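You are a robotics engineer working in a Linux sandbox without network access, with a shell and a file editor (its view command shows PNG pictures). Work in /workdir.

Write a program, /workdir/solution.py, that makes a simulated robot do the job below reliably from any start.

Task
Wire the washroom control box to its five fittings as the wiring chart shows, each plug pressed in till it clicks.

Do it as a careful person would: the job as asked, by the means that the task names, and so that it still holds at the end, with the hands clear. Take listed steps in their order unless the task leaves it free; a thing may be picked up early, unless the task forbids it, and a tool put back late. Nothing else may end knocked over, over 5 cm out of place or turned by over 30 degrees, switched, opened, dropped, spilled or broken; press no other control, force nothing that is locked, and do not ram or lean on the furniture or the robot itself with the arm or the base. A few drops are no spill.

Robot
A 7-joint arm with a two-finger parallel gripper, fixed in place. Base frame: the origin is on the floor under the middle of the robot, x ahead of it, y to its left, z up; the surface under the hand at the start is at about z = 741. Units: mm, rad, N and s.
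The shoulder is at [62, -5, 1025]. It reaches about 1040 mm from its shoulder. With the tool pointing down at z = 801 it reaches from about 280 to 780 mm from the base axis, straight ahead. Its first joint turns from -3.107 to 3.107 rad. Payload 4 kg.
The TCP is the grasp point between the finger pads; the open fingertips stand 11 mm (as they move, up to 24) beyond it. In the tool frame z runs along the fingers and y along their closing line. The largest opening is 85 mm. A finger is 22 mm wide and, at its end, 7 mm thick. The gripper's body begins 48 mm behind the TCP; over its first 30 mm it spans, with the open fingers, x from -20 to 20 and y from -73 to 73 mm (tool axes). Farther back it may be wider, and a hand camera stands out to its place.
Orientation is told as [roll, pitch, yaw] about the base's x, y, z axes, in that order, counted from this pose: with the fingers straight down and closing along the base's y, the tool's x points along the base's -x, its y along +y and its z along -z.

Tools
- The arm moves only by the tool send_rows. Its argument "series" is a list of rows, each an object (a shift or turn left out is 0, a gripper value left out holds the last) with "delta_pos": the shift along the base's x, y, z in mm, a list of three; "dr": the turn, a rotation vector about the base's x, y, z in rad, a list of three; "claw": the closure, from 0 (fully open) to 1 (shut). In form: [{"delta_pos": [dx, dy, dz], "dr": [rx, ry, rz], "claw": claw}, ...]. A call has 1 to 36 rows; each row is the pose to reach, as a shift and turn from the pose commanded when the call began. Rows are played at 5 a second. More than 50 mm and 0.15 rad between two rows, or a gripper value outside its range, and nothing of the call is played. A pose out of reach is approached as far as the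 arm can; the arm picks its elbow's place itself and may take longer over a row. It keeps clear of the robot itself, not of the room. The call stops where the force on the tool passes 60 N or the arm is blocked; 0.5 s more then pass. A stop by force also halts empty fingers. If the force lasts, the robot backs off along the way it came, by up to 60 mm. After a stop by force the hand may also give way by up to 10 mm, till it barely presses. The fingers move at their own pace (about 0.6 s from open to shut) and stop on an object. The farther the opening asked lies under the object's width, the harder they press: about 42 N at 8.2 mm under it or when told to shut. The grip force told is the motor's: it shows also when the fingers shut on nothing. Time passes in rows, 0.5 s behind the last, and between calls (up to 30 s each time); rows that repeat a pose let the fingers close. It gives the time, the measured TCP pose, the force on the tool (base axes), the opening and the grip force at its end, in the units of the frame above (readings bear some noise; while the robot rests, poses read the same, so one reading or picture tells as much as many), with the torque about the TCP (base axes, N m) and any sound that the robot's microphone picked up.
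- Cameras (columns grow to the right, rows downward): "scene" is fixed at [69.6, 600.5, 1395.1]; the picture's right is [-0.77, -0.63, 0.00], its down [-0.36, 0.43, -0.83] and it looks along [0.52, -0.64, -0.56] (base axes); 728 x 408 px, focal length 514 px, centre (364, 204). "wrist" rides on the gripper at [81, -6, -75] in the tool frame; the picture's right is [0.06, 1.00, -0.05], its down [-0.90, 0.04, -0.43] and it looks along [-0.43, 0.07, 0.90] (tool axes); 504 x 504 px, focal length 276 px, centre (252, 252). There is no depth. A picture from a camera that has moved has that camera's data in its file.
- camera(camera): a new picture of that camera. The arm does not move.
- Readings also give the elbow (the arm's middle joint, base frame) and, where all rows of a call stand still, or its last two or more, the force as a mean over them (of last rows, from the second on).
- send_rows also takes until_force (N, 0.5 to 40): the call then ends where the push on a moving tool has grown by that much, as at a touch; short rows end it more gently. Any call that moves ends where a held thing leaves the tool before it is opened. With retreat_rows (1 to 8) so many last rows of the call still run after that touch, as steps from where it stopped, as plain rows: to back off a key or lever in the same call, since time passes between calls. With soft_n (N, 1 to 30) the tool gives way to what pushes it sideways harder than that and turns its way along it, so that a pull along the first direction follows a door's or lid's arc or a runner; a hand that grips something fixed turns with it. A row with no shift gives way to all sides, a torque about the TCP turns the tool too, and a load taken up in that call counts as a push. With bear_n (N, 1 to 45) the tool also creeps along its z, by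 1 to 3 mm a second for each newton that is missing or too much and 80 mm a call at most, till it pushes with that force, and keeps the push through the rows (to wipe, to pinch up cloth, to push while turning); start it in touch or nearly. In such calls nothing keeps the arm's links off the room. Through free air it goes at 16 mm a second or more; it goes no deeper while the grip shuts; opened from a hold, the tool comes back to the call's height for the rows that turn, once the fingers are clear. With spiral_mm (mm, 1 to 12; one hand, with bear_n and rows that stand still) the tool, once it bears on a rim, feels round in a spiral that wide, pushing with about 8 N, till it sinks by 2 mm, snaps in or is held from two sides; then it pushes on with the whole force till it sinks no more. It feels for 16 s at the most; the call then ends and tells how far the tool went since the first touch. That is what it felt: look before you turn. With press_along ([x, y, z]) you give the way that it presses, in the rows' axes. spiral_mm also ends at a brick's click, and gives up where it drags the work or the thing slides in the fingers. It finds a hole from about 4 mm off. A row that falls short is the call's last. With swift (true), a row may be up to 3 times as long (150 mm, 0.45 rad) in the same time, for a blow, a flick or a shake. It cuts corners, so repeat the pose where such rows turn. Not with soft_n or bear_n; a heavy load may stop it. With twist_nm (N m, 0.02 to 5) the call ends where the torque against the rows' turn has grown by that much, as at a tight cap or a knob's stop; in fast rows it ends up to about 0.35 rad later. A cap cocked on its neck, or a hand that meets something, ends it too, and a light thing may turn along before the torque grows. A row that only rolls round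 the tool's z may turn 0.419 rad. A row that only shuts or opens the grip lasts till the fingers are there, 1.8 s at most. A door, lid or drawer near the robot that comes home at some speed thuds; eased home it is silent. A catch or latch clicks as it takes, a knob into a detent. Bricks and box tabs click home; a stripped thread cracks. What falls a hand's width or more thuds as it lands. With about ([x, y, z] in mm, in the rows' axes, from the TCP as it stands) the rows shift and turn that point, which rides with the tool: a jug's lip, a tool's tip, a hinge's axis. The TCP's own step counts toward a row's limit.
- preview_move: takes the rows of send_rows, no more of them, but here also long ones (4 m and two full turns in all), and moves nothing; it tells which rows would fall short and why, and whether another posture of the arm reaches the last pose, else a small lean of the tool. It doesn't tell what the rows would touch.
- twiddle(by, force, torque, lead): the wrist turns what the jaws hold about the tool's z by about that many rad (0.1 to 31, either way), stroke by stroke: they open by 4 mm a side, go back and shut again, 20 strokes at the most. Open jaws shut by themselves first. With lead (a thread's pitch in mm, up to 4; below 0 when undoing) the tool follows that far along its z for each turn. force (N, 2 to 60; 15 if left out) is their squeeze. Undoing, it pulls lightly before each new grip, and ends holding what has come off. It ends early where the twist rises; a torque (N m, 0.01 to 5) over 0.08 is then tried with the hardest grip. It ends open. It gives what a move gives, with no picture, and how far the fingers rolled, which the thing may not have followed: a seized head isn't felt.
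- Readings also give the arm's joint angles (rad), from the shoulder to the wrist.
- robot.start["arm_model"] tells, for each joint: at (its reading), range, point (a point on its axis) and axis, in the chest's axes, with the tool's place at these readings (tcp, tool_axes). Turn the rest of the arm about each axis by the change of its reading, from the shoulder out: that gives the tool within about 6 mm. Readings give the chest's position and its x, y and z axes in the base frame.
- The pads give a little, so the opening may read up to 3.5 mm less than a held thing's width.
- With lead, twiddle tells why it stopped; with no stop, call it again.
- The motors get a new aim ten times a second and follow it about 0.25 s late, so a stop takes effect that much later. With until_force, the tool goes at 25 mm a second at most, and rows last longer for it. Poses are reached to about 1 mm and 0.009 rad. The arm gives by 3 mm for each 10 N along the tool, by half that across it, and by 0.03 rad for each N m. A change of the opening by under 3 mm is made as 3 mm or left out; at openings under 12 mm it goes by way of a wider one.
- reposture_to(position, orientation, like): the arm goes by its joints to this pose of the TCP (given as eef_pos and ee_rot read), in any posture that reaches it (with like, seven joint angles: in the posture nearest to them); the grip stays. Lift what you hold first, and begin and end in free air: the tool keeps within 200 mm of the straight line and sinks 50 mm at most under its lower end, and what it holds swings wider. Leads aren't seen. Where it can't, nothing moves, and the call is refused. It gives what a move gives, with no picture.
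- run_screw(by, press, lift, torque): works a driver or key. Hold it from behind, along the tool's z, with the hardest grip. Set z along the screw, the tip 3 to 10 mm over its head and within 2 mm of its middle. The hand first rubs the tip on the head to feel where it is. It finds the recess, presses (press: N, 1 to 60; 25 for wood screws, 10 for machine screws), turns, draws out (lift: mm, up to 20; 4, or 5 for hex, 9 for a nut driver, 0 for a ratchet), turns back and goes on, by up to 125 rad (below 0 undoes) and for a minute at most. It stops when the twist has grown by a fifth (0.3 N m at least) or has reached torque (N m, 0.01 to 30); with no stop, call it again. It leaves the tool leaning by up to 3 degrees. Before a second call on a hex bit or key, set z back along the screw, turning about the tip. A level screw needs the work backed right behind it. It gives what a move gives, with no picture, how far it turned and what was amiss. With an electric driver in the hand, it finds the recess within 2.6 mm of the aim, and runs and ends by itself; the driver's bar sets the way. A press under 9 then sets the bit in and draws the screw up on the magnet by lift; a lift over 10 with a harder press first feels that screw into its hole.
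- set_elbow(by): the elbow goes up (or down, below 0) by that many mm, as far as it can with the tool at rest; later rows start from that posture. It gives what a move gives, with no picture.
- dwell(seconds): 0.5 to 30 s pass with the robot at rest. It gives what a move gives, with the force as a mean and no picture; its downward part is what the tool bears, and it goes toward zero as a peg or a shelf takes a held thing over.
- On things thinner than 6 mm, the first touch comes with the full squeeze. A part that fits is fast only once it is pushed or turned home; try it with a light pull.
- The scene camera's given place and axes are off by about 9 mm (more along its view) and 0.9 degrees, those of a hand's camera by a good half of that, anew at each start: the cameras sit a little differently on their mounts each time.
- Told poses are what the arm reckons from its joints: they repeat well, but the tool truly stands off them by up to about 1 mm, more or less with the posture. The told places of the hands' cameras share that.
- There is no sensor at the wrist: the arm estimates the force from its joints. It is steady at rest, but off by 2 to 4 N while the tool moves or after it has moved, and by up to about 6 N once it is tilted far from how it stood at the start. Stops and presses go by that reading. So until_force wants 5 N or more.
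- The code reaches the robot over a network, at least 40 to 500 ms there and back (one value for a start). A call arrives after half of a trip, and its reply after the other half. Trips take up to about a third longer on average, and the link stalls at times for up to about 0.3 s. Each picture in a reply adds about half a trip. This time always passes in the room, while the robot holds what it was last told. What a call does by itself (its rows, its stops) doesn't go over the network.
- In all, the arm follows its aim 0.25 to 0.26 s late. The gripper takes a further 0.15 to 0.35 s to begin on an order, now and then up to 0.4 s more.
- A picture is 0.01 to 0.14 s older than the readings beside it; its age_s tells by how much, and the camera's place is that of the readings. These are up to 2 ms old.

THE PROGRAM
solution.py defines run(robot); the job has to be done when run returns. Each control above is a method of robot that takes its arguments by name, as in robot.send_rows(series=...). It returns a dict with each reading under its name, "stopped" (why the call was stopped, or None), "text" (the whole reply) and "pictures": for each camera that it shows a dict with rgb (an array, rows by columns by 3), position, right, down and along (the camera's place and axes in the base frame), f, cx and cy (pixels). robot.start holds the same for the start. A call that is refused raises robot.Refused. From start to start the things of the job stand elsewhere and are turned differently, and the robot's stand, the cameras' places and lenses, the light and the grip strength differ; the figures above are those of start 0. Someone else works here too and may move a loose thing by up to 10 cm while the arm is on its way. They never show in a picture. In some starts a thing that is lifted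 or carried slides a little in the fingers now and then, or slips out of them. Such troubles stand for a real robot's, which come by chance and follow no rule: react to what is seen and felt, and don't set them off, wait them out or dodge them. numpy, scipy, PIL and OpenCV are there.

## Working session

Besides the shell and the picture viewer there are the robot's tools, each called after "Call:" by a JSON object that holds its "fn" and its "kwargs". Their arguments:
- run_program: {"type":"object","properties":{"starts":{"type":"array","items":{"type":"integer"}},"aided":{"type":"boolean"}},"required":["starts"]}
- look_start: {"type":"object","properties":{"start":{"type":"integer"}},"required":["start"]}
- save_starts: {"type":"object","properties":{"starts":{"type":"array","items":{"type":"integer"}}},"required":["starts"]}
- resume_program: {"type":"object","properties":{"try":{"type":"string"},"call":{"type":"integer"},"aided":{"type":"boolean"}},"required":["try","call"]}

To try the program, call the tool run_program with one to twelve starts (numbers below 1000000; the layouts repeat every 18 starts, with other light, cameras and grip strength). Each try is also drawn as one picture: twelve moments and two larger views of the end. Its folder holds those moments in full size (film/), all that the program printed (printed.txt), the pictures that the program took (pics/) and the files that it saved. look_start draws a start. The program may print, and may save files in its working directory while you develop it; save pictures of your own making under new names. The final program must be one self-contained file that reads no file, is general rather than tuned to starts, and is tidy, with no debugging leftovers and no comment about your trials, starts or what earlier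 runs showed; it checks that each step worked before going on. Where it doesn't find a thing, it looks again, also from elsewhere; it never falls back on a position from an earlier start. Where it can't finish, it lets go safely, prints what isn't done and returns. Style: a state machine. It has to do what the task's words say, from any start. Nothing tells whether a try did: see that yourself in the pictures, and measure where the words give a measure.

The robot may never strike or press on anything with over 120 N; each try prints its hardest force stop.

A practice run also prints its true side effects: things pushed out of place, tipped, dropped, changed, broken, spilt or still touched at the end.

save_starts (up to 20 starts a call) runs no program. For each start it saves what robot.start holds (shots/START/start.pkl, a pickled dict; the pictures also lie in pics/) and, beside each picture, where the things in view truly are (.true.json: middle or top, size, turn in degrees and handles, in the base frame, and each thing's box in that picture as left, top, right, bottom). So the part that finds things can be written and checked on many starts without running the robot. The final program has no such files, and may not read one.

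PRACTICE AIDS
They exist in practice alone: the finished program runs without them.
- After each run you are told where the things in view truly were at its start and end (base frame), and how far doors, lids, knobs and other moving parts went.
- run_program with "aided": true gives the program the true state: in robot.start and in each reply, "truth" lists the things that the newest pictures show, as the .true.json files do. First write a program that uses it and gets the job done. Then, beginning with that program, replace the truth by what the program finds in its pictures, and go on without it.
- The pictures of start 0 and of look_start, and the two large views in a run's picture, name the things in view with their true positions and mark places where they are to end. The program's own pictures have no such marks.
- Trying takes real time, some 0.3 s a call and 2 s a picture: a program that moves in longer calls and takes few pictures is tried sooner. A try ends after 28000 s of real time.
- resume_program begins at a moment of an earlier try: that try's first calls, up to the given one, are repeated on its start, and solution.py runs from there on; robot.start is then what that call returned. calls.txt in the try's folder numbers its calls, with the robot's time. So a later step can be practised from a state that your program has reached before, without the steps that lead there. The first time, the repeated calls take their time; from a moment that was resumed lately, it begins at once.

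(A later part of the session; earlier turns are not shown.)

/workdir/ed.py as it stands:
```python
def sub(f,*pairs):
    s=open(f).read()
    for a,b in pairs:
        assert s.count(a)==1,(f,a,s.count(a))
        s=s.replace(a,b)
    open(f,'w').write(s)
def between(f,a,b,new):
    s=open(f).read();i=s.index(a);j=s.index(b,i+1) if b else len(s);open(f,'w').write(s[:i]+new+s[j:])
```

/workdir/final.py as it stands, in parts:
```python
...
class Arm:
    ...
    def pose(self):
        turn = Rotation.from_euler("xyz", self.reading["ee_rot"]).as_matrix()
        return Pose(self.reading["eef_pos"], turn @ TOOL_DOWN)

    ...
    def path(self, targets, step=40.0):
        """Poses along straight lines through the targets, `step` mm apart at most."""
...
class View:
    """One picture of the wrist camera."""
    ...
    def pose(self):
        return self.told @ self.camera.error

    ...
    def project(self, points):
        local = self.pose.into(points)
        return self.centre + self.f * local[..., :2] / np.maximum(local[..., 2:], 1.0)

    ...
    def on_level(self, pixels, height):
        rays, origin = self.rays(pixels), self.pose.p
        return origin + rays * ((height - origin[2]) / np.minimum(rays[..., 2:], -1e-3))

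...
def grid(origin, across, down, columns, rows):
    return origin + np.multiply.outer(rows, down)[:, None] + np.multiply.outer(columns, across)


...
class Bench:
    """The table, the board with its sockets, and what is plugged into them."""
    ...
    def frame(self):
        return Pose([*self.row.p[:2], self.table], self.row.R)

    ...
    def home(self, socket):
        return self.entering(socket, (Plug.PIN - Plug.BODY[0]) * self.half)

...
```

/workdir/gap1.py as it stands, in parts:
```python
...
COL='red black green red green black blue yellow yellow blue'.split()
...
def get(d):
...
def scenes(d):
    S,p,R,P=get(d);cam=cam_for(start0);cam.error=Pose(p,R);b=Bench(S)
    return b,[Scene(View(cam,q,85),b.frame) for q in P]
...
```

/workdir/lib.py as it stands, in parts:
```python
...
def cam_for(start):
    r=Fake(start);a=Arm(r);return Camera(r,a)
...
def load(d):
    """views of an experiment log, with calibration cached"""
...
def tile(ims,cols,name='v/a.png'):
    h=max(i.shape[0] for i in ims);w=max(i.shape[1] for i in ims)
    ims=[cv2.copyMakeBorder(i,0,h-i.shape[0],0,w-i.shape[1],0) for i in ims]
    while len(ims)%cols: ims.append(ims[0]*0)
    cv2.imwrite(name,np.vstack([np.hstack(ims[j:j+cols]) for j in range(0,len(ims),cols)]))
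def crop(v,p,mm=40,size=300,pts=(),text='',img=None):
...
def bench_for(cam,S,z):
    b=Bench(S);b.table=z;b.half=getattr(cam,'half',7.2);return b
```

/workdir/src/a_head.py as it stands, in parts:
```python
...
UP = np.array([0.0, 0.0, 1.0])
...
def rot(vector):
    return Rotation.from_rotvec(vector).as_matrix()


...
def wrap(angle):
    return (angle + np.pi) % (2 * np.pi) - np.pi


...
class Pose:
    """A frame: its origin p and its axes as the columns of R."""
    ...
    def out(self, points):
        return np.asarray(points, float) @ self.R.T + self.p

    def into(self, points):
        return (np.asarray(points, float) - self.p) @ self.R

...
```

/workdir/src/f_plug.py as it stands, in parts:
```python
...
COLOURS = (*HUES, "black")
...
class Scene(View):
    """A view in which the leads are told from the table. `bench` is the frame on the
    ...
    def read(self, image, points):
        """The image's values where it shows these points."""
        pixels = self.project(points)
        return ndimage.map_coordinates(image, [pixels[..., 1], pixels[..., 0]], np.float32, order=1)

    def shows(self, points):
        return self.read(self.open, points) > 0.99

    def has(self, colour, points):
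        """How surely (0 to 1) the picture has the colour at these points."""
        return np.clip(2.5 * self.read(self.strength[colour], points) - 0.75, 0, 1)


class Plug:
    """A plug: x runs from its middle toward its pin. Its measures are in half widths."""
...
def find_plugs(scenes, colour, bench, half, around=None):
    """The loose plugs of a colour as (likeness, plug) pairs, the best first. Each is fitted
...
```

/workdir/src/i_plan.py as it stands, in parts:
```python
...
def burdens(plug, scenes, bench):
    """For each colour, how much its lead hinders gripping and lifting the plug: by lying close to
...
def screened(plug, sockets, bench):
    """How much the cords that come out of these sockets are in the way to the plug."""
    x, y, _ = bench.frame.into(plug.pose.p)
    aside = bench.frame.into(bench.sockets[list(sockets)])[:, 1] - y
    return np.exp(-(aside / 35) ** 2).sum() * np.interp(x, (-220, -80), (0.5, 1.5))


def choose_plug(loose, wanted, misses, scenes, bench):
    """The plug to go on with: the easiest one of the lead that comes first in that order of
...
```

View /workdir/v/a.png

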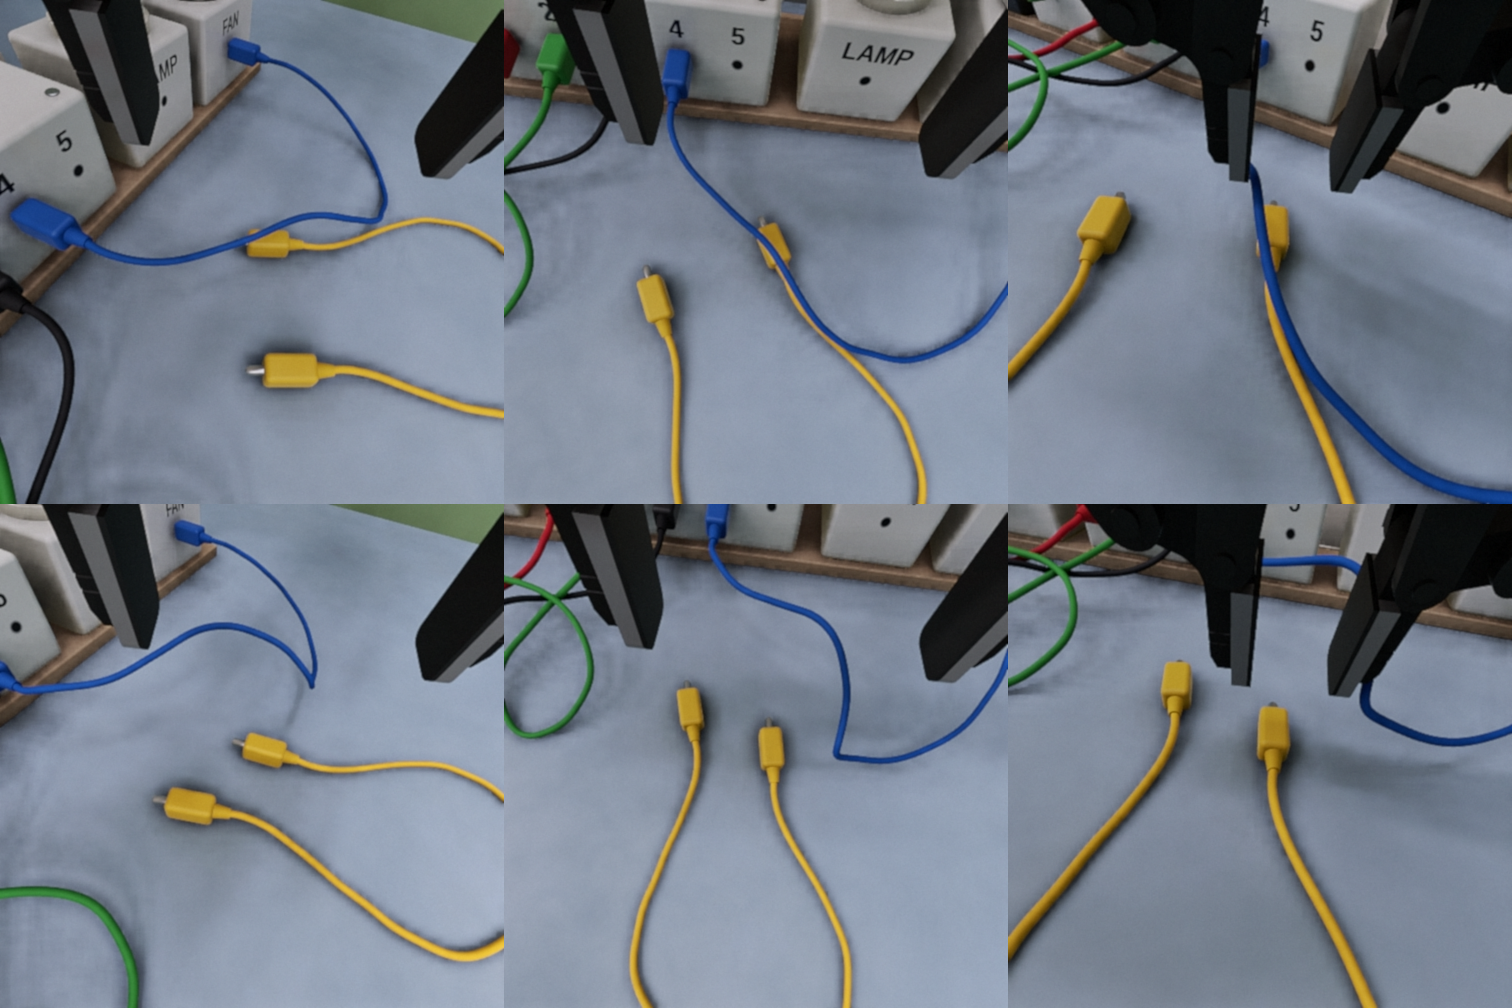

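```bash
cd /workdir; sed -n 1,60p src/i_plan.py; sed -n 127,214p src/i_plan.py; cat ed.py; cat dg.py
```

```text
# ---------------------------------------------------------------- planning

# `for_socket` tells if the plug can be plugged in as it is then held.
Grasp = collections.namedtuple("Grasp", "tool opening for_socket")
# The held plug's socket, the place for the other plug and the way the cord is drawn from there.
Landing = collections.namedtuple("Landing", "socket place way")


def trace_cord(plug, scenes, table, length):
    """Frames every 8 mm along the plug's cord from the boot on, with x pointing back to the plug."""
    images = [cv2.GaussianBlur(0.7 * np.minimum(scene.strength[plug.colour], 1.2)
                               + 0.3 * np.minimum(scene.strength["any"], 1), (0, 0), 1.0) for scene in scenes]
    point, yaw, slope = plug.pose.out([-Plug.PIN * plug.half, 0, 0]), plug.yaw, plug.slope
    turns = np.array(list(itertools.product(np.linspace(-0.7, 0.7, 19), np.linspace(-0.4, 0.4, 9))))
    frames = []
    for _ in range(length // 8):
        yaws, slopes = (turns + [yaw, 0.8 * slope]).T
        ways = np.c_[np.cos(yaws) * np.cos(slopes), np.sin(yaws) * np.cos(slopes), np.sin(slopes)]
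        ahead = point - ways[:, None] * np.array([4.0, 8.0, 12.0, 16.0])[:, None]
        ahead[..., 2] = np.maximum(ahead[..., 2], table + 2.3)
        seen = [scene.read(image, ahead) for scene, image in zip(scenes, images) if scene.shows(ahead).all()]
        support = np.mean(seen, axis=(0, 2)) if seen else np.zeros(len(turns))
        best = np.argmax(support - 0.3 * np.sum(turns ** 2, axis=1))
        if support[best] < 0.22:
            break
        point, yaw, slope = ahead[best, 1], yaws[best], slopes[best]
        frames.append(Pose(point, rot(yaw * UP)))
    return frames


def lead_length(leads, scenes, table):
    """The usual length of these leads, each given by its two plugs, from one's boot to the other's tip."""
    lengths = []
    for plug, other in (pair for plugs in leads for pair in itertools.permutations(plugs)):
        route = np.array([plug.pose.p] + [frame.p for frame in trace_cord(plug, scenes, table, 640)])
        gaps = np.linalg.norm((route - other.pose.p)[:, :2], axis=1)
        lengths.append(8 * np.argmax(gaps < gaps.min() + 4) + Plug.PIN * plug.half)
    return np.median(lengths)


def clutter(plug, scenes, middle, table):
    """Points on a 2 mm lattice around `middle` that leads take up, but for the plug's body,
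    and for each whether it has the plug's colour."""
    steps = np.arange(-36, 37, 2.0)
    points = np.stack(np.meshgrid(middle[0] + steps, middle[1] + steps, table + np.arange(3, 56, 2.0)), -1)
    points = points.reshape(-1, 3)
    for scene in scenes:
        points = points[(scene.has("any", points) > 0.7) | ~scene.shows(points)]
    votes = np.zeros((len(COLOURS), len(points)))
    for scene in scenes:
        eye = scene.pose.p
        seen = np.array([scene.has(colour, points) > 0.7 for colour in COLOURS]) & scene.shows(points)
        on_plug = plug.hides(points, eye, 1.5) & seen[COLOURS.index(plug.colour)]
        before = np.linalg.norm(points - eye, axis=1) < np.linalg.norm(plug.pose.p - eye)
        votes += np.where(on_plug, -9.0 * before, seen)
    taken = votes.max(axis=0) >= max(2, len(scenes) - 1)
    return points[taken], votes.argmax(axis=0)[taken] == COLOURS.index(plug.colour)


    for socket in frame.into(bench.sockets[list(bench.seated)]):
        bare &= (np.abs(local[..., 1] - socket[1]) > 12) | (local[..., 0] < -110)
    room = 2 * ndimage.distance_transform_edt(np.pad(bare, 1))[1:-1, 1:-1]
    shifts = np.outer(range(-15, 16, 5), (way @ frame.R)[:2])
    room = np.min([ndimage.shift(room, shift, order=0) for shift in shifts], axis=0)
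    return points[:-30:5, ::5].reshape(-1, 3), room[:-30:5, ::5].ravel()


def rank_landings(scenes, bench, colour, sockets):
    """Ways to lower a hanging lead, the best first."""
    ranked, ahead = [], bench.row.R[:, 0]
    for (first, second), slant in itertools.product(itertools.permutations(sockets), (0.35, 0.8)):
        own, other = bench.sockets[[first, second]]
        along = unit((own - other) * [1, 1, 0])
        way = np.cos(slant) * along - np.sin(slant) * ahead
        places, room = free_places(scenes, bench, way, colour)
        merit = (np.minimum(room, 40) - 0.06 * np.linalg.norm(places - (other - 130 * ahead), axis=1)
                 - 0.2 * np.maximum(70 - (own - places) @ along, 0)
                 - 0.3 * np.maximum(np.linalg.norm(own - places, axis=1) - 330, 0))
        ranked += [(merit[k], Landing(first, places[k], way)) for k in np.argsort(-merit)[:90:3]]
    return [landing for _, landing in sorted(ranked, key=lambda pair: -pair[0])]


def crossings(plug, scenes, bench):
    """Points every 2 mm along the plug and its cord. For each colour, also at which of them its
    lead lies on top, and at which it passes beneath."""
    frames = trace_cord(plug, scenes, bench.table, int(bench.length) - 20)
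    steps = [(plug.pose, x) for x in range(12, -24, -2)] + list(itertools.product(frames, (6, 4, 2, 0)))
    spine, *sides = (np.array([frame.out([x, y, 0]) for frame, x in steps]) for y in (0, -6, 6))
    dark = cover(scenes, "dark", spine) > 0.3
    on_top, beneath = {}, {}
    for colour in COLOURS:
        left, right = (ndimage.maximum_filter1d(cover(scenes, colour, side) > 0.9, 11) for side in sides)
        if plug.colour == "black":
            on_top[colour] = ~dark & (cover(scenes, colour, spine) > 0.9)
        elif colour == "black":
            on_top[colour] = dark & (left | right)
        else:
            on_top[colour] = (cover(scenes, plug.colour, spine) < 0.5) & (cover(scenes, colour, spine) > 0.9)
        beneath[colour] = left & right & ~ndimage.maximum_filter1d(on_top[colour], 21)
    return spine, on_top, beneath


def lifting_place(plug, scenes, bench):
    """Over where to lift the plug's lead. If another lies across it, that is a little before
    the crossing, so that it is drawn straight out and does not hook round the other."""
    spine, on_top, _ = crossings(plug, scenes, bench)
    for k in range(35, len(spine)):
        if any(on_top[colour][k] for colour in COLOURS):
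            return spine[k] + 130 * unit(spine[k - 8] - spine[k])
    return plug.pose.p


def burdens(plug, scenes, bench):
    """For each colour, how much its lead hinders gripping and lifting the plug: by lying close to
    its body, or across its cord, the worse if near the boot or if it then passes back beneath."""
    edge, normals = plug.outline(plug.pose.p + 300 * UP)
    around = edge[:, None] + normals[:, None] * np.arange(4, 15, 2.0)[:, None]
    spine, on_top, beneath = crossings(plug, scenes, bench)
    harm = np.interp(2 * np.arange(len(spine)), (70, 120), (2.5, 1.0))
    return {colour: 6 * np.nan_to_num(cover(scenes, colour, around)).mean() + np.max(harm * on_top[colour])
            + 2 * np.any(np.cumsum(on_top[colour]) * beneath[colour]) for colour in COLOURS}


def screened(plug, sockets, bench):
    """How much the cords that come out of these sockets are in the way to the plug."""
    x, y, _ = bench.frame.into(plug.pose.p)
    aside = bench.frame.into(bench.sockets[list(sockets)])[:, 1] - y
    return np.exp(-(aside / 35) ** 2).sum() * np.interp(x, (-220, -80), (0.5, 1.5))


def choose_plug(loose, wanted, misses, scenes, bench):
    """The plug to go on with: the easiest one of the lead that comes first in that order of
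    the leads in which they are least in each other's way."""
    burden = {plug: burdens(plug, scenes, bench) for plugs in loose.values() for plug in plugs}
    screen = {plug: {colour: screened(plug, wanted[colour], bench) for colour in loose} for plug in burden}
    given = {plug: screened(plug, bench.seated, bench) + 0.2 * abs(wrap(plug.yaw - bench.yaw))
             + np.interp(bench.frame.into(plug.pose.p)[0], (-70, -30), (0, 0.5))
             + sum(np.linalg.norm(miss.p - plug.pose.p) < 45 for miss in misses) for plug in burden}

    def cost(plug, wired=()):
        return given[plug] + sum((screen if colour in wired else burden)[plug][colour] for colour in COLOURS)

    def trouble(order):
        costs = [[cost(plug, order[:turn]) for plug in loose[colour]] for turn, colour in enumerate(order)]
        return sum(min(ends) + 0.2 * max(ends) for ends in costs)

    return min(loose[min(itertools.permutations(loose), key=trouble)[0]], key=cost)
def sub(f,*pairs):
    s=open(f).read()
    for a,b in pairs:
        assert s.count(a)==1,(f,a,s.count(a))
        s=s.replace(a,b)
    open(f,'w').write(s)
def between(f,a,b,new):
    s=open(f).read();i=s.index(a);j=s.index(b,i+1) if b else len(s);open(f,'w').write(s[:i]+new+s[j:])
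import sys,glob,re
for d in sorted(glob.glob(f'runs/{sys.argv[1]}_start*')):
    s='';cur=None
    for l in open(d+'/out.txt'):
        m=re.match(r'(\d+)s #(\d+)-\d+ cpu \d+ (\w+)>(\w+) ?(.*)',l)
        if not m:
            if 'Traceback' in l: s+=' CRASH'
            if 'INJECT slide' in l: s+='<sl>'
            if 'INJECT half' in l: s+='<half>'
            if 'refused' in l: s+='r'
            if 'left the' in l or 'held thing' in l: s+='!'
            if ': shed' in l: s+='~'
            if 'thud' in l: s+='THUD'
            if ' pop' in l: s+='POP'
            if "'until_force': 9" in l: s+='^'
            if 'bear_n' in l: s+='s'
            if "'until_force': 38" in l: s+='p'
            if re.match(r' +\. (rows|swing) \{\}',l): s+='?'
            continue
        t,i,a,b,x=m.groups()
        if a=='choose' and b=='INSPECT':
            k=x.split()[0]
            if k!=cur: s+=f' {k[:3]}{k[-1]}#{i}:';cur=k
        elif a=='inspect' and b!='PICK': s+='i'
        elif a=='pick': s+={'CARRY':'','TAKE_UP':'','LAY_DOWN':'L'}.get(b,'x')
        elif a=='carry': s+={'INSERT':'','LAY_DOWN':'c'}.get(b,'D')
        elif a=='insert': s+={'RELEASE':'+','LAY_DOWN':'J'}.get(b,'D')
        elif a=='unplug': s+='U' if b in('LIFT_CLEAR','CARRY') else 'u'
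        elif a=='let_go': s+='G'
        elif a=='lift_clear': s+='H' if b=='PAY_OUT' else 'h'
        elif a=='pay_out': s+='' if b=='CARRY' else 'o'
        elif a=='take_up': s+='t' if b=='LAY_DOWN' else ''
        elif a=='check': s+=' CHECK'
        elif a not in('inspect','release','lay_down','finish','choose') and b=='WITHDRAW': s+=' FAIL '+a
    print(d[5:],t+'s',s)
```

```bash
cd /workdir; cat > ov1.py <<'E'
from gap1 import *
d='runs/024_start655511'
S,p,R,P=get(d);cam=cam_for(start0);cam.error=Pose(p,R);b=Bench(S);b.table=744.7;b.half=7.2;b.length=430
def sc(n): return Scene(View(cam,dict(json.load(open(f'{d}/pics/{n}_wrist.json')),rgb=cv2.imread(f'{d}/pics/{n}_wrist.png')[...,::-1]),85),b.frame)
O=[sc(n) for n in (382,385,387,389)]
b.seated={0,1,2,3,4,5,6,9}
for s,pl in find_plugs(O,'yellow',b.frame,b.half,None):
    print(s,pl.pose.p,{k:round(float(v),2) for k,v in burdens(pl,O,b).items()},screened(pl,b.seated,b),[bool(o.shows(pl.pose.p[None])[0]) for o in O])
tile([o.rgb[::-1,::-1,::-1].copy() for o in O],4)
E
python3 ov1.py
```

```text
0.979265570640564 [571.51  -3.7  751.35] {'red': 0.0, 'yellow': 0.0, 'green': 0.0, 'blue': 0.0, 'black': 0.01} 1.4180794810599986 [False, True, True, True]
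0.8408632278442383 [616.12 -70.15 751.69] {'red': 0.0, 'yellow': 0.0, 'green': 0.0, 'blue': 2.8, 'black': 0.0} 0.027856372693949673 [False, True, True, True]
```

View /workdir/v/a.png

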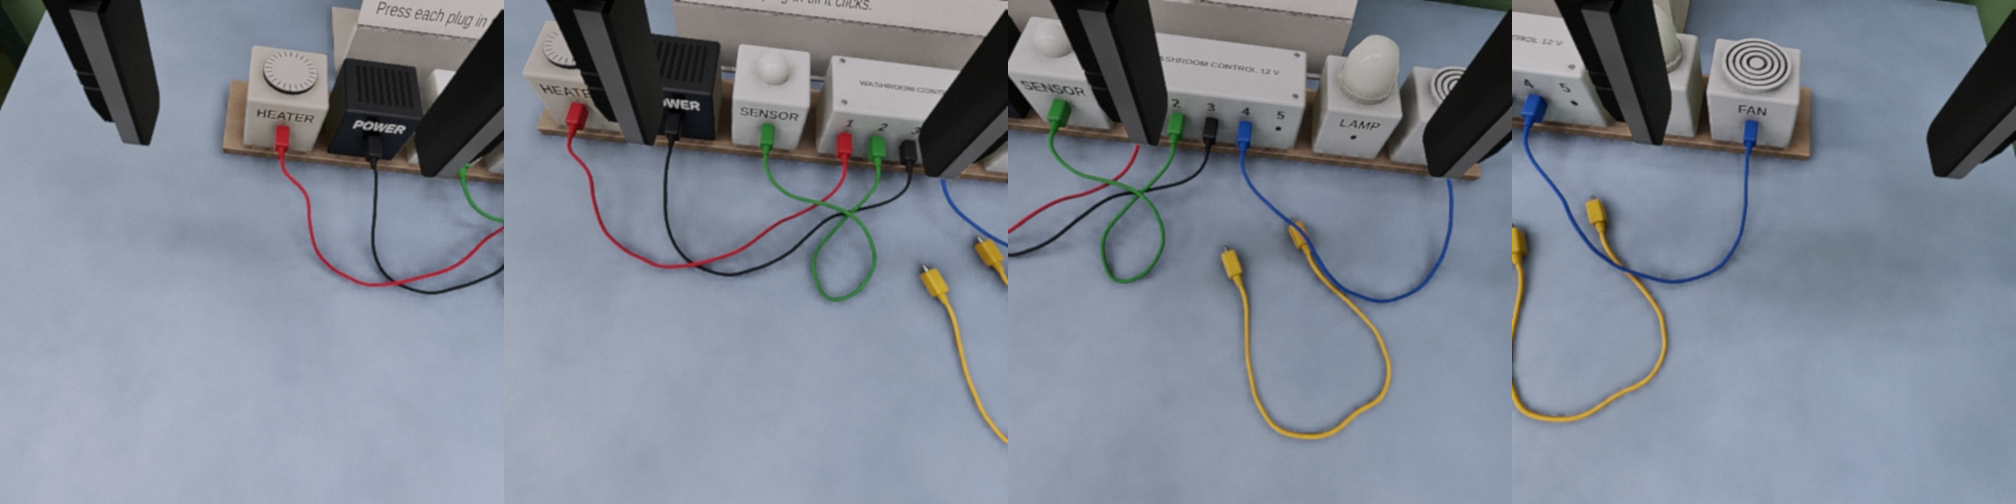

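```bash
cd /workdir; cat >> ov1.py <<'E'
for t in (743,744,744.5,745,746):
  for h in (7.2,7.4):
    b.table=t;b.half=h
    O=[sc(n) for n in (382,385,387,389)]
    L=[pl for s,pl in find_plugs(O,'yellow',b.frame,b.half,None)]
    print(t,h,[(pl.pose.p,round(pl.yaw,2),round(sum(burdens(pl,O,b).values()),2)) for pl in L],choose_plug({'yellow':L[:2]},{'yellow':[7,8]},[],O,b).pose.p)
E
python3 ov1.py | tail -10; sed -n 176,232p src/f_plug.py
```

```text
743 7.2 [(array([571.64,  -3.67, 751.24]), np.float64(0.53), np.float64(0.01)), (array([616.21, -70.1 , 751.58]), np.float64(0.51), np.float64(2.8))] [571.64  -3.67 751.24]
743 7.4 [(array([571.49,  -3.72, 751.3 ]), np.float64(0.52), np.float64(0.01)), (array([616.07, -70.27, 751.63]), np.float64(0.52), np.float64(0.28))] [616.07 -70.27 751.63]
744 7.2 [(array([571.54,  -3.69, 751.32]), np.float64(0.53), np.float64(0.01)), (array([616.15, -70.14, 751.65]), np.float64(0.52), np.float64(2.8))] [571.54  -3.69 751.32]
744 7.4 [(array([571.47,  -3.72, 751.36]), np.float64(0.52), np.float64(0.01)), (array([616.06, -70.26, 751.67]), np.float64(0.52), np.float64(0.28))] [616.06 -70.26 751.67]
744.5 7.2 [(array([571.53,  -3.69, 751.34]), np.float64(0.53), np.float64(0.01)), (array([616.13, -70.15, 751.68]), np.float64(0.52), np.float64(2.8))] [571.53  -3.69 751.34]
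744.5 7.4 [(array([571.45,  -3.72, 751.39]), np.float64(0.52), np.float64(0.01)), (array([616.03, -70.27, 751.71]), np.float64(0.52), np.float64(0.28))] [616.03 -70.27 751.71]
745 7.2 [(array([571.62,  -3.65, 751.34]), np.float64(0.53), np.float64(0.01)), (array([616.1 , -70.16, 751.72]), np.float64(0.51), np.float64(2.8))] [571.62  -3.65 751.34]
745 7.4 [(array([571.44,  -3.71, 751.41]), np.float64(0.52), np.float64(0.01)), (array([616.01, -70.29, 751.73]), np.float64(0.52), np.float64(0.28))] [616.01 -70.29 751.73]
746 7.2 [(array([571.5 ,  -3.68, 751.41]), np.float64(0.52), np.float64(0.01)), (array([616.06, -70.18, 751.78]), np.float64(0.52), np.float64(2.8))] [571.5   -3.68 751.41]
746 7.4 [(array([571.42,  -3.71, 751.46]), np.float64(0.52), np.float64(0.01)), (array([615.96, -70.32, 751.8 ]), np.float64(0.52), np.float64(0.28))] [615.96 -70.32 751.8 ]
    likely = ((radii > 4.0) & (radii < 24) & (bench.into(places)[:, 0] < -10)
              & (np.linalg.norm((places - around)[:, :2], axis=1) < reach))
    seeds, found = [], []
    for place, radius in sorted(zip(places[likely], radii[likely]), key=lambda seed: -seed[1]):
        if len(seeds) < 8 and all(np.linalg.norm(place - other) > 9 for other, _ in seeds):
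            seeds.append((place, radius))
    for place, radius in seeds:
        steps = np.arange(-radius - 1, radius + 2, 2.0)
        shifts = grid(np.zeros(3), [1, 0, 0], [0, 1, 0], steps, steps).reshape(-1, 3)
        for yaw in np.arange(24) * np.pi / 12:
            plug = Plug(colour, Pose(place, rot(yaw * UP)), half)
            scores = plug.likeness(scene, shifts).reshape(len(steps), -1)
            for k in np.flatnonzero(scores == ndimage.maximum_filter(scores, 7)):
                found.append((scores.flat[k], plug.at(plug.pose.shifted(shifts[k]))))
    return [plug.fitted([scene], LYING, 2.0) for _, plug in distinct(found, 0.45)]


def find_plugs(scenes, colour, bench, half, around=None):
    """The loose plugs of a colour as (likeness, plug) pairs, the best first. Each is fitted
    to the scene that it was spotted in and to the nearest other one."""
    found = []
    for scene in scenes:
        area = (scene.pose.p, 0.9 * (scene.pose.p[2] - bench.p[2])) if around is None else (around, 60)
        for plug in spot_plugs(scene, colour, bench, half, *area):
            others = [other for other in scenes if other is not scene and other.shows(plug.pose.p[None])[0]]
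            pair = [scene] + sorted(others, key=lambda s: np.linalg.norm(s.pose.p - plug.pose.p))[:1]
            ray, heights = scene.pose.p - plug.pose.p, np.arange(0, 46, 1.5)
            shifts = np.outer(heights, ray / ray[2])
            best = np.argmax(plug.likeness(pair[-1], shifts) - 0.004 * heights)
            plug = plug.at(plug.pose.shifted(shifts[best])).fitted(pair, ANYHOW, 2.5)
            found.append((np.mean([plug.likeness(s)[0] for s in pair]) - 0.003 * heights[best], plug))
    return distinct(found, 0.5)


def settle_plug(plug, scenes):
    """The plug fitted to scenes from several sides, with its likeness. If it does not match
    well as it is, every way that it may point is tried."""
    def rated(guess):
        guess = guess.fitted(scenes, (2, 2, 2, 0.3, 0.2, 0.2, 0.3), 2.5, sway=1.0)
        return np.mean([guess.likeness(scene)[0] for scene in scenes]), guess

    def rolled(guess):
        return [rated(guess.at(guess.pose @ Pose(np.zeros(3), rot([roll, 0, 0])))) for roll in (0, -0.5, 0.5)]

    found = rolled(plug)
    if max(score for score, _ in found) < 0.87:
        shifts = np.array(list(itertools.product(np.arange(-9, 10, 3.0), repeat=3)))
        guesses = []
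        for yaw, slope in itertools.product(np.arange(16) * np.pi / 8, (-1.1, -0.7, -0.35, 0, 0.35)):
            guess = plug.at(Pose(plug.pose.p, pointing(yaw, slope)))
            scores = np.mean([guess.likeness(scene, shifts) for scene in scenes], axis=0)
            guesses.append((scores.max(), guess.at(guess.pose.shifted(shifts[scores.argmax()]))))
        for _, guess in sorted(guesses, key=lambda pair: -pair[0])[:4]:
            found += rolled(guess)
    return max(found, key=lambda pair: pair[0])
```

```bash
cd /workdir; python3 - <<'E'
from ed import *
sub('src/i_plan.py',
('''def choose_plug(loose''','''def overhung(plug, scenes):
    """How surely (0 to 1) another lead hangs over the plug, where the fingers would close on it."""
    lattice = list(itertools.product(range(-26, 12, 3), range(-10, 11, 2), range(12, 50, 2)))
    column = Pose(plug.pose.p, rot(plug.yaw * UP)).out(lattice)
    nearest = sorted(scenes, key=lambda scene: np.linalg.norm(scene.pose.p - plug.pose.p))[:2]
    taken = [np.all([(scene.has(colour, column) > 0.7) & scene.shows(column) for scene in nearest], axis=0)
             for colour in COLOURS if colour != plug.colour]
    return min(np.sum(taken) / 40, 1.0)


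def choose_plug(loose'''),
('''    given = {plug: screened(plug, bench.seated, bench) + 0.2 * abs(wrap(plug.yaw - bench.yaw))
''','''    given = {plug: screened(plug, bench.seated, bench) + 3 * overhung(plug, scenes)
             + 0.2 * abs(wrap(plug.yaw - bench.yaw))
'''))
E
cat > ov2.py <<'E'
from lib import *
from multiprocessing import Pool
def one(d):
    cam,V,S,z=load(d);b=bench_for(cam,S,z);out=[];n=0
    I=[i for i,v in enumerate(V) if v.tag in('choose','feel_table')]
    for i in I[::8]:
        O=[Scene(v,b.frame) for v in V[i:i+4]]
        T={(t['name'],tuple(t['centre'])):t for v in V[i:i+4] for t in v.truth or () if t['name'].endswith('plug') and t['centre'][2]<z+25}
        for t in T.values():
            pl=Plug(t['name'].split()[0],Pose(t['centre'],rot(np.radians(t['yaw']+90)*UP)),b.half);n+=1
            o=overhung(pl,O)
            if o>0.1:
                ne=sorted(O,key=lambda s:np.linalg.norm(s.pose.p-pl.pose.p))
                out.append((o,np.vstack([crop(s,pl.pose.p,55,150,text=f'{pl.colour} {o:.2f}') for s in ne[:2]])))
    return n,out
if __name__=='__main__':
    D=[d for d in sorted(glob.glob('runs/02[01]_*')) if os.path.exists(d+'/log.pkl')]
    R=Pool(2).map(one,D);L=sorted([x for n,o in R for x in o],key=lambda x:-x[0])
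    print(len(D),sum(n for n,o in R),len(L));tile([x[1] for x in L[:36]],12)
E
time python3 ov2.py; python3 ov1.py | tail -10 | awk -F'] ' '{print $NF}' | sort | uniq -c
```

```text
12 371 38
      1 [571.5   -3.68 751.41]
      1 [571.53  -3.69 751.34]
      1 [571.54  -3.69 751.32]
      1 [571.62  -3.65 751.34]
      1 [571.64  -3.67 751.24]
      1 [615.96 -70.32 751.8 ]
      1 [616.01 -70.29 751.73]
      1 [616.03 -70.27 751.71]
      1 [616.06 -70.26 751.67]
      1 [616.07 -70.27 751.63]
real	0m15.146s
user	0m24.889s
sys	0m0.958s
```

View /workdir/v/a.png

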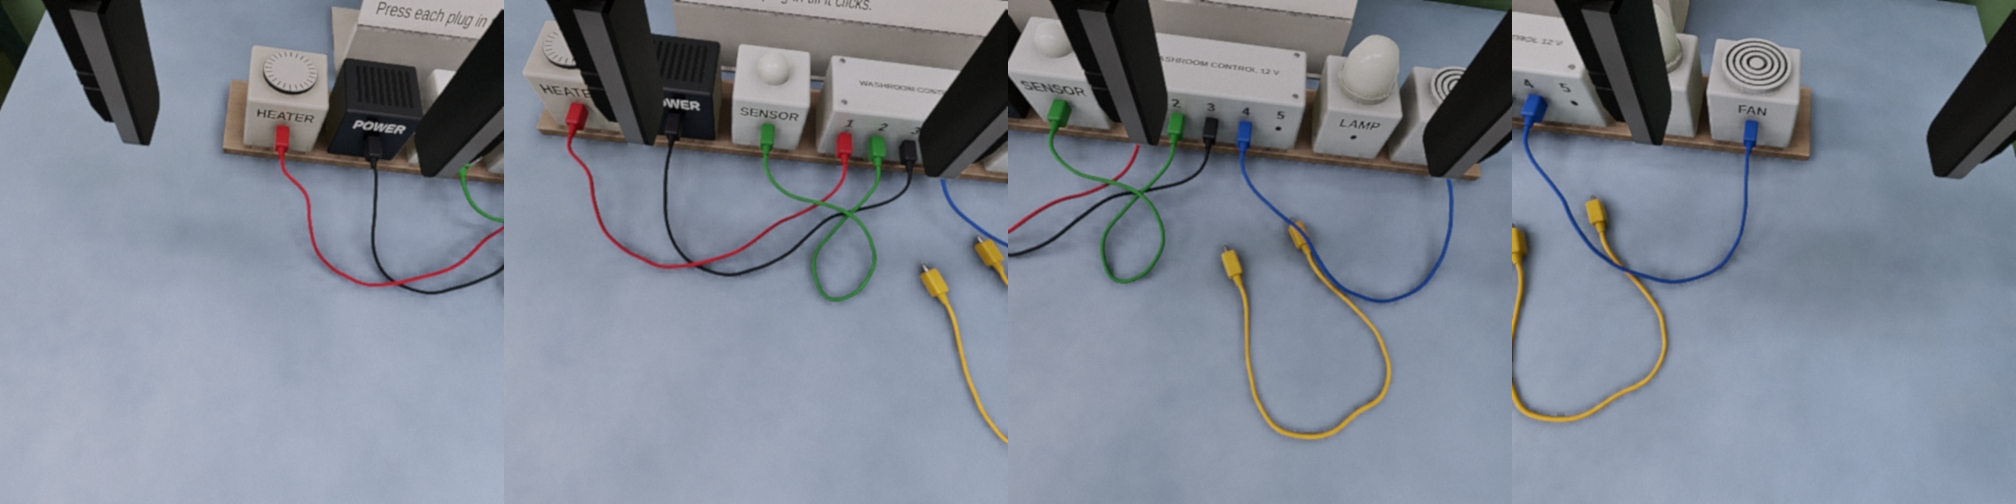

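```bash
cd /workdir; head -7 ov1.py > ov3.py; cat >> ov3.py <<'E'
    print(pl.pose.p,overhung(pl,O))
    lattice = np.array(list(itertools.product(range(-26, 12, 3), range(-30, 31, 2), range(4, 90, 2))))
    column = Pose(pl.pose.p, rot(pl.yaw * UP)).out(lattice)
    nearest = sorted(O, key=lambda scene: np.linalg.norm(scene.pose.p - pl.pose.p))[:2]
    m=np.all([(scene.has('blue', column) > 0.7) & scene.shows(column) for scene in nearest], axis=0)
    print(lattice[m].T)
E
python3 ov3.py; python3 ov2.py
```

```text
[571.51  -3.7  751.35] 0.0
[]
[616.12 -70.15 751.69] 0.25
[[-26 -26 -26 -26 -26 -23 -23 -23 -20 -20 -17 -14 -14 -11  -8  -5  -2   1   1   4   4   4   4   4   7   7   7   7   7  10  10  10  10  10  10  10]
 [  8  10  10  10  10  10  10  10  10  10  12  12  12  12  12  14  14  16  16  16  16  16  16  18  16  18  18  18  18  18  18  18  18  20  20  20]
 [ 42  40  42  44  46  40  42  44  40  42  44  42  44  42  40  40  38  38  40  32  34  36  38  36  36  32  34  36  38  30  32  34  36  34  36  38]]
12 371 38
```

View /workdir/v/a.png

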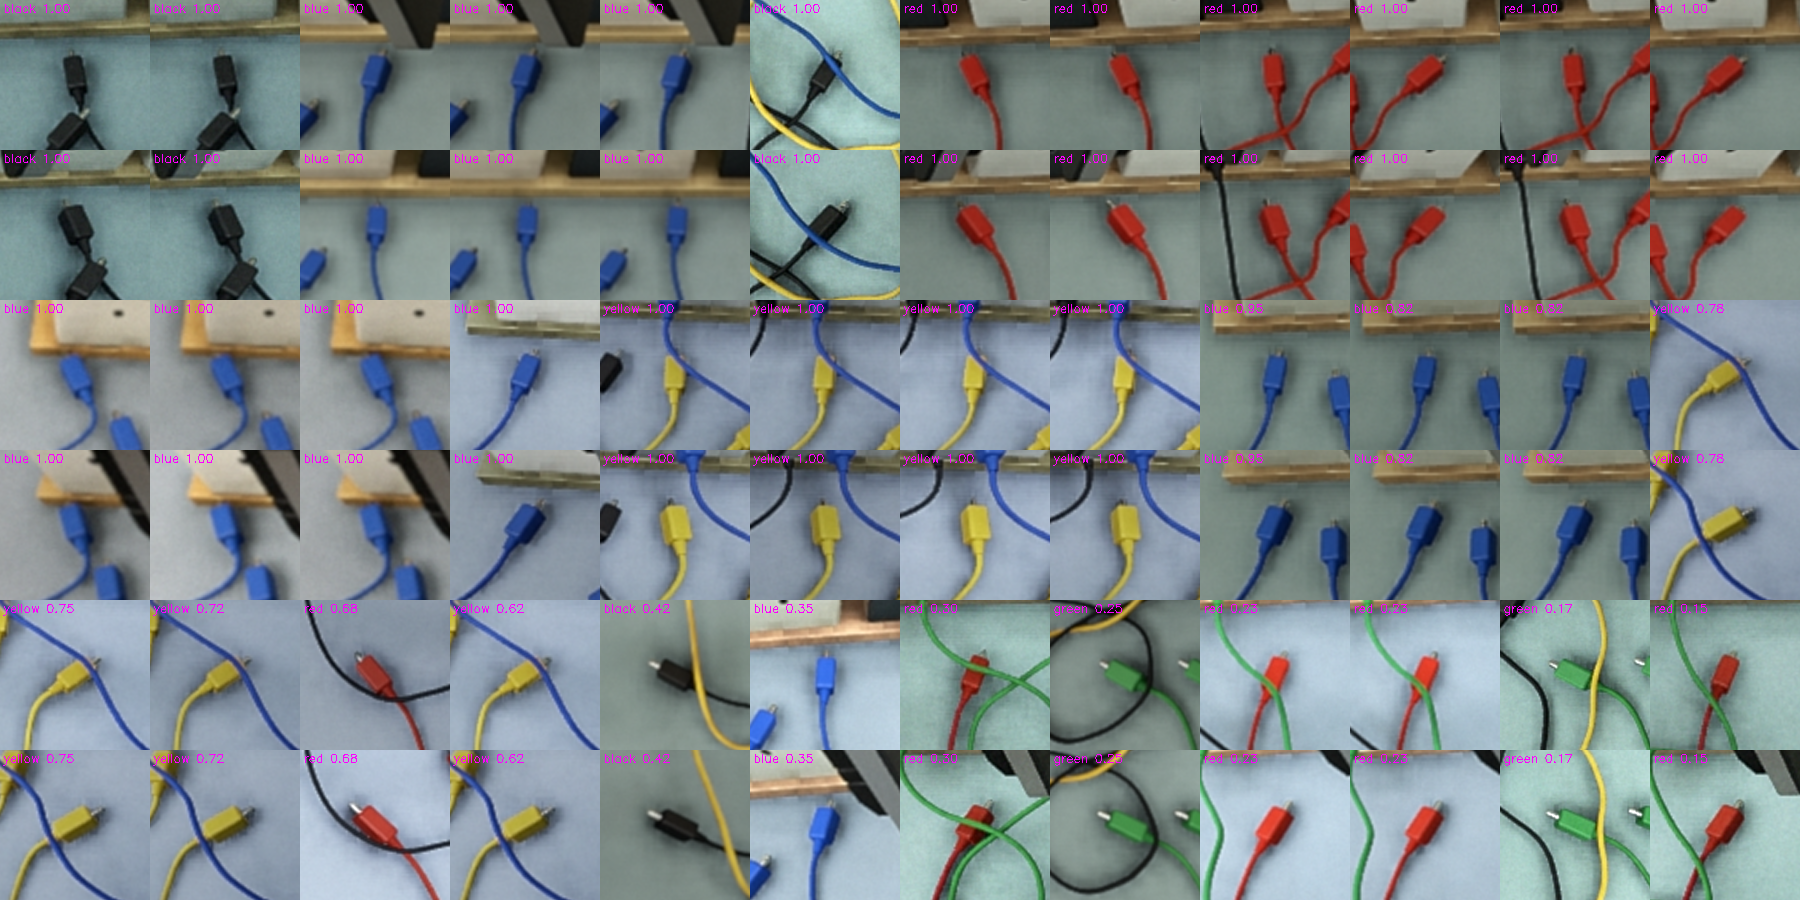

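```bash
cd /workdir; python3 - <<'E'
from ed import *
between('src/i_plan.py','def overhung','def choose_plug','''def overhung(plug, scenes, bench):
    """How surely (0 to 1) another lead hangs over the plug, where the fingers would catch it."""
    lattice = list(itertools.product(range(-26, 12, 3), range(-16, 17, 2), range(12, 50, 2)))
    column = Pose(plug.pose.p, rot(plug.yaw * UP)).out(lattice)
    others, taken = [colour for colour in COLOURS if colour != plug.colour], True
    for scene in sorted(scenes, key=lambda scene: np.linalg.norm(scene.pose.p - plug.pose.p))[:2]:
        behind = bench.frame.into(scene.on_level(scene.project(column), bench.table))
        seen = np.array([scene.has(colour, column) > 0.7 for colour in others])
        taken = taken & seen & scene.shows(column) & (behind[:, 0] < -25)
    return min(np.sum(taken) / 20, 1.0)


''')
sub('src/i_plan.py',('3 * overhung(plug, scenes)','3 * overhung(plug, scenes, bench)'))
sub('ov2.py',('overhung(pl,O)','overhung(pl,O,b)'))
E
python3 ov1.py | tail -10 | awk -F'] ' '{print $NF}' | cut -c1-4| sort | uniq -c; python3 ov2.py
```

```text
     10 [571
12 371 29
```

View /workdir/v/a.png

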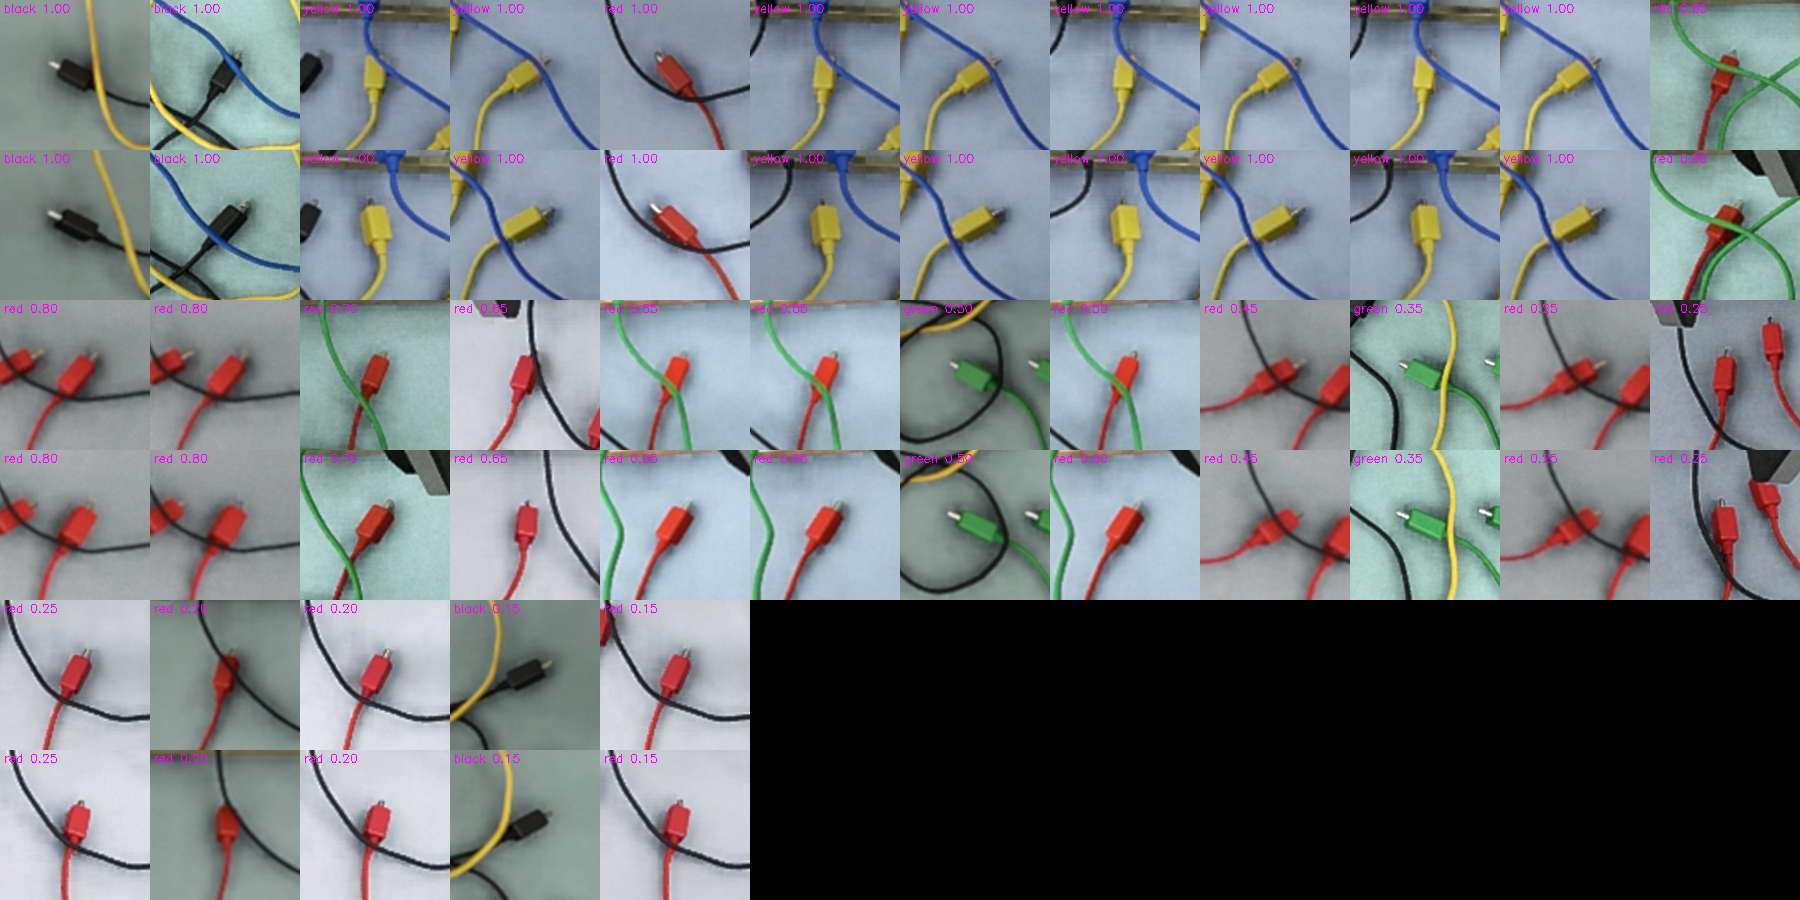

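```bash
cd /workdir; cat > gap2.py <<'E'
from gap1 import *
def raw2(home,scene,key=None):
    gaps, across = np.arange(-6, 14, 0.1), np.linspace(-home.half, home.half, 30)
    rear = home.pose.out(home.half * Plug.BODY * [-1, 0, -0.8])
    points = grid(rear, home.pose.R[:, 1], -home.pose.R[:, 0], across, gaps)
    widths = scene.read(scene.strength[home.colour], points).sum(axis=1)
    return gaps[np.argmin(ndimage.gaussian_filter1d(widths, 10, order=1,mode='nearest'))]
np.set_printoptions(precision=1);ims=[]
for d in sorted(glob.glob('runs/024_*')):
    b,V=scenes(d);o=[];o2=[]
    for k in range(10):
        h=Plug(COL[k],b.home(k),b.half);o.append(raw2(h,V[2*k]))
        if k in (1,5): ims.append(crop(V[2*k],h.pose.out([-10,0,0]),28,200,pts=[(h.pose.out(h.half*Plug.BODY*[-1,0,-.8]-[o[-1],0,0]+np.outer([-9,9],[0,1,0])),(0,0,255))]))
    o=np.array(o);print(d[-6:],o,o-np.median(o))
tile(ims[0::2]+ims[1::2],9)
E
python3 gap2.py
```

```text
600012 [1.6 1.6 1.4 1.6 1.5 1.6 1.5 1.7 1.6 1.4] [ 0.   0.  -0.2  0.  -0.1  0.  -0.1  0.1  0.  -0.2]
611101 [-2.8 -2.3 -2.9 -2.8 -3.  -2.4 -2.8 -2.6 -2.4 -2.8] [ 0.   0.5 -0.1  0.  -0.2  0.4  0.   0.2  0.4  0. ]
622208 [-2.1 -2.2 -2.1 -2.1 -2.2 -1.9 -1.9 -1.6 -1.6 -1.6] [-0.1 -0.2 -0.1 -0.1 -0.2  0.1  0.1  0.4  0.4  0.4]
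633315 [0.4 0.4 0.1 0.3 0.7 0.8 0.4 1.1 0.6 0.2] [ 0.   0.  -0.3 -0.1  0.3  0.4  0.   0.7  0.2 -0.2]
644404 [0.8 0.9 0.2 0.4 0.5 0.5 0.7 0.9 0.6 0.7] [ 0.1  0.2 -0.4 -0.2 -0.1 -0.1  0.   0.2 -0.   0. ]
655511 [-1.1 -1.1 -1.5 -1.2 -1.5 -0.9  0.6 -0.8 -0.7 -0.6] [-0.1 -0.1 -0.5 -0.2 -0.5  0.1  1.6  0.2  0.3  0.4]
666618 [-2.1 -1.8 -2.1 -2.  -2.3 -1.7 -1.6 -1.7 -1.7 -1.5] [-0.3 -0.  -0.3 -0.2 -0.5  0.   0.1  0.   0.   0.2]
677707 [ 0.2 -0.  -0.2 -0.1  0.3  0.3  0.3  0.7  0.3 -0.2] [-0.  -0.2 -0.4 -0.3  0.   0.   0.   0.4  0.  -0.4]
688814 [1.9 2.6 1.6 2.2 1.4 2.8 1.8 2.2 2.7 1.9] [-0.1  0.5 -0.4  0.1 -0.6  0.7 -0.2  0.1  0.6 -0.1]
```

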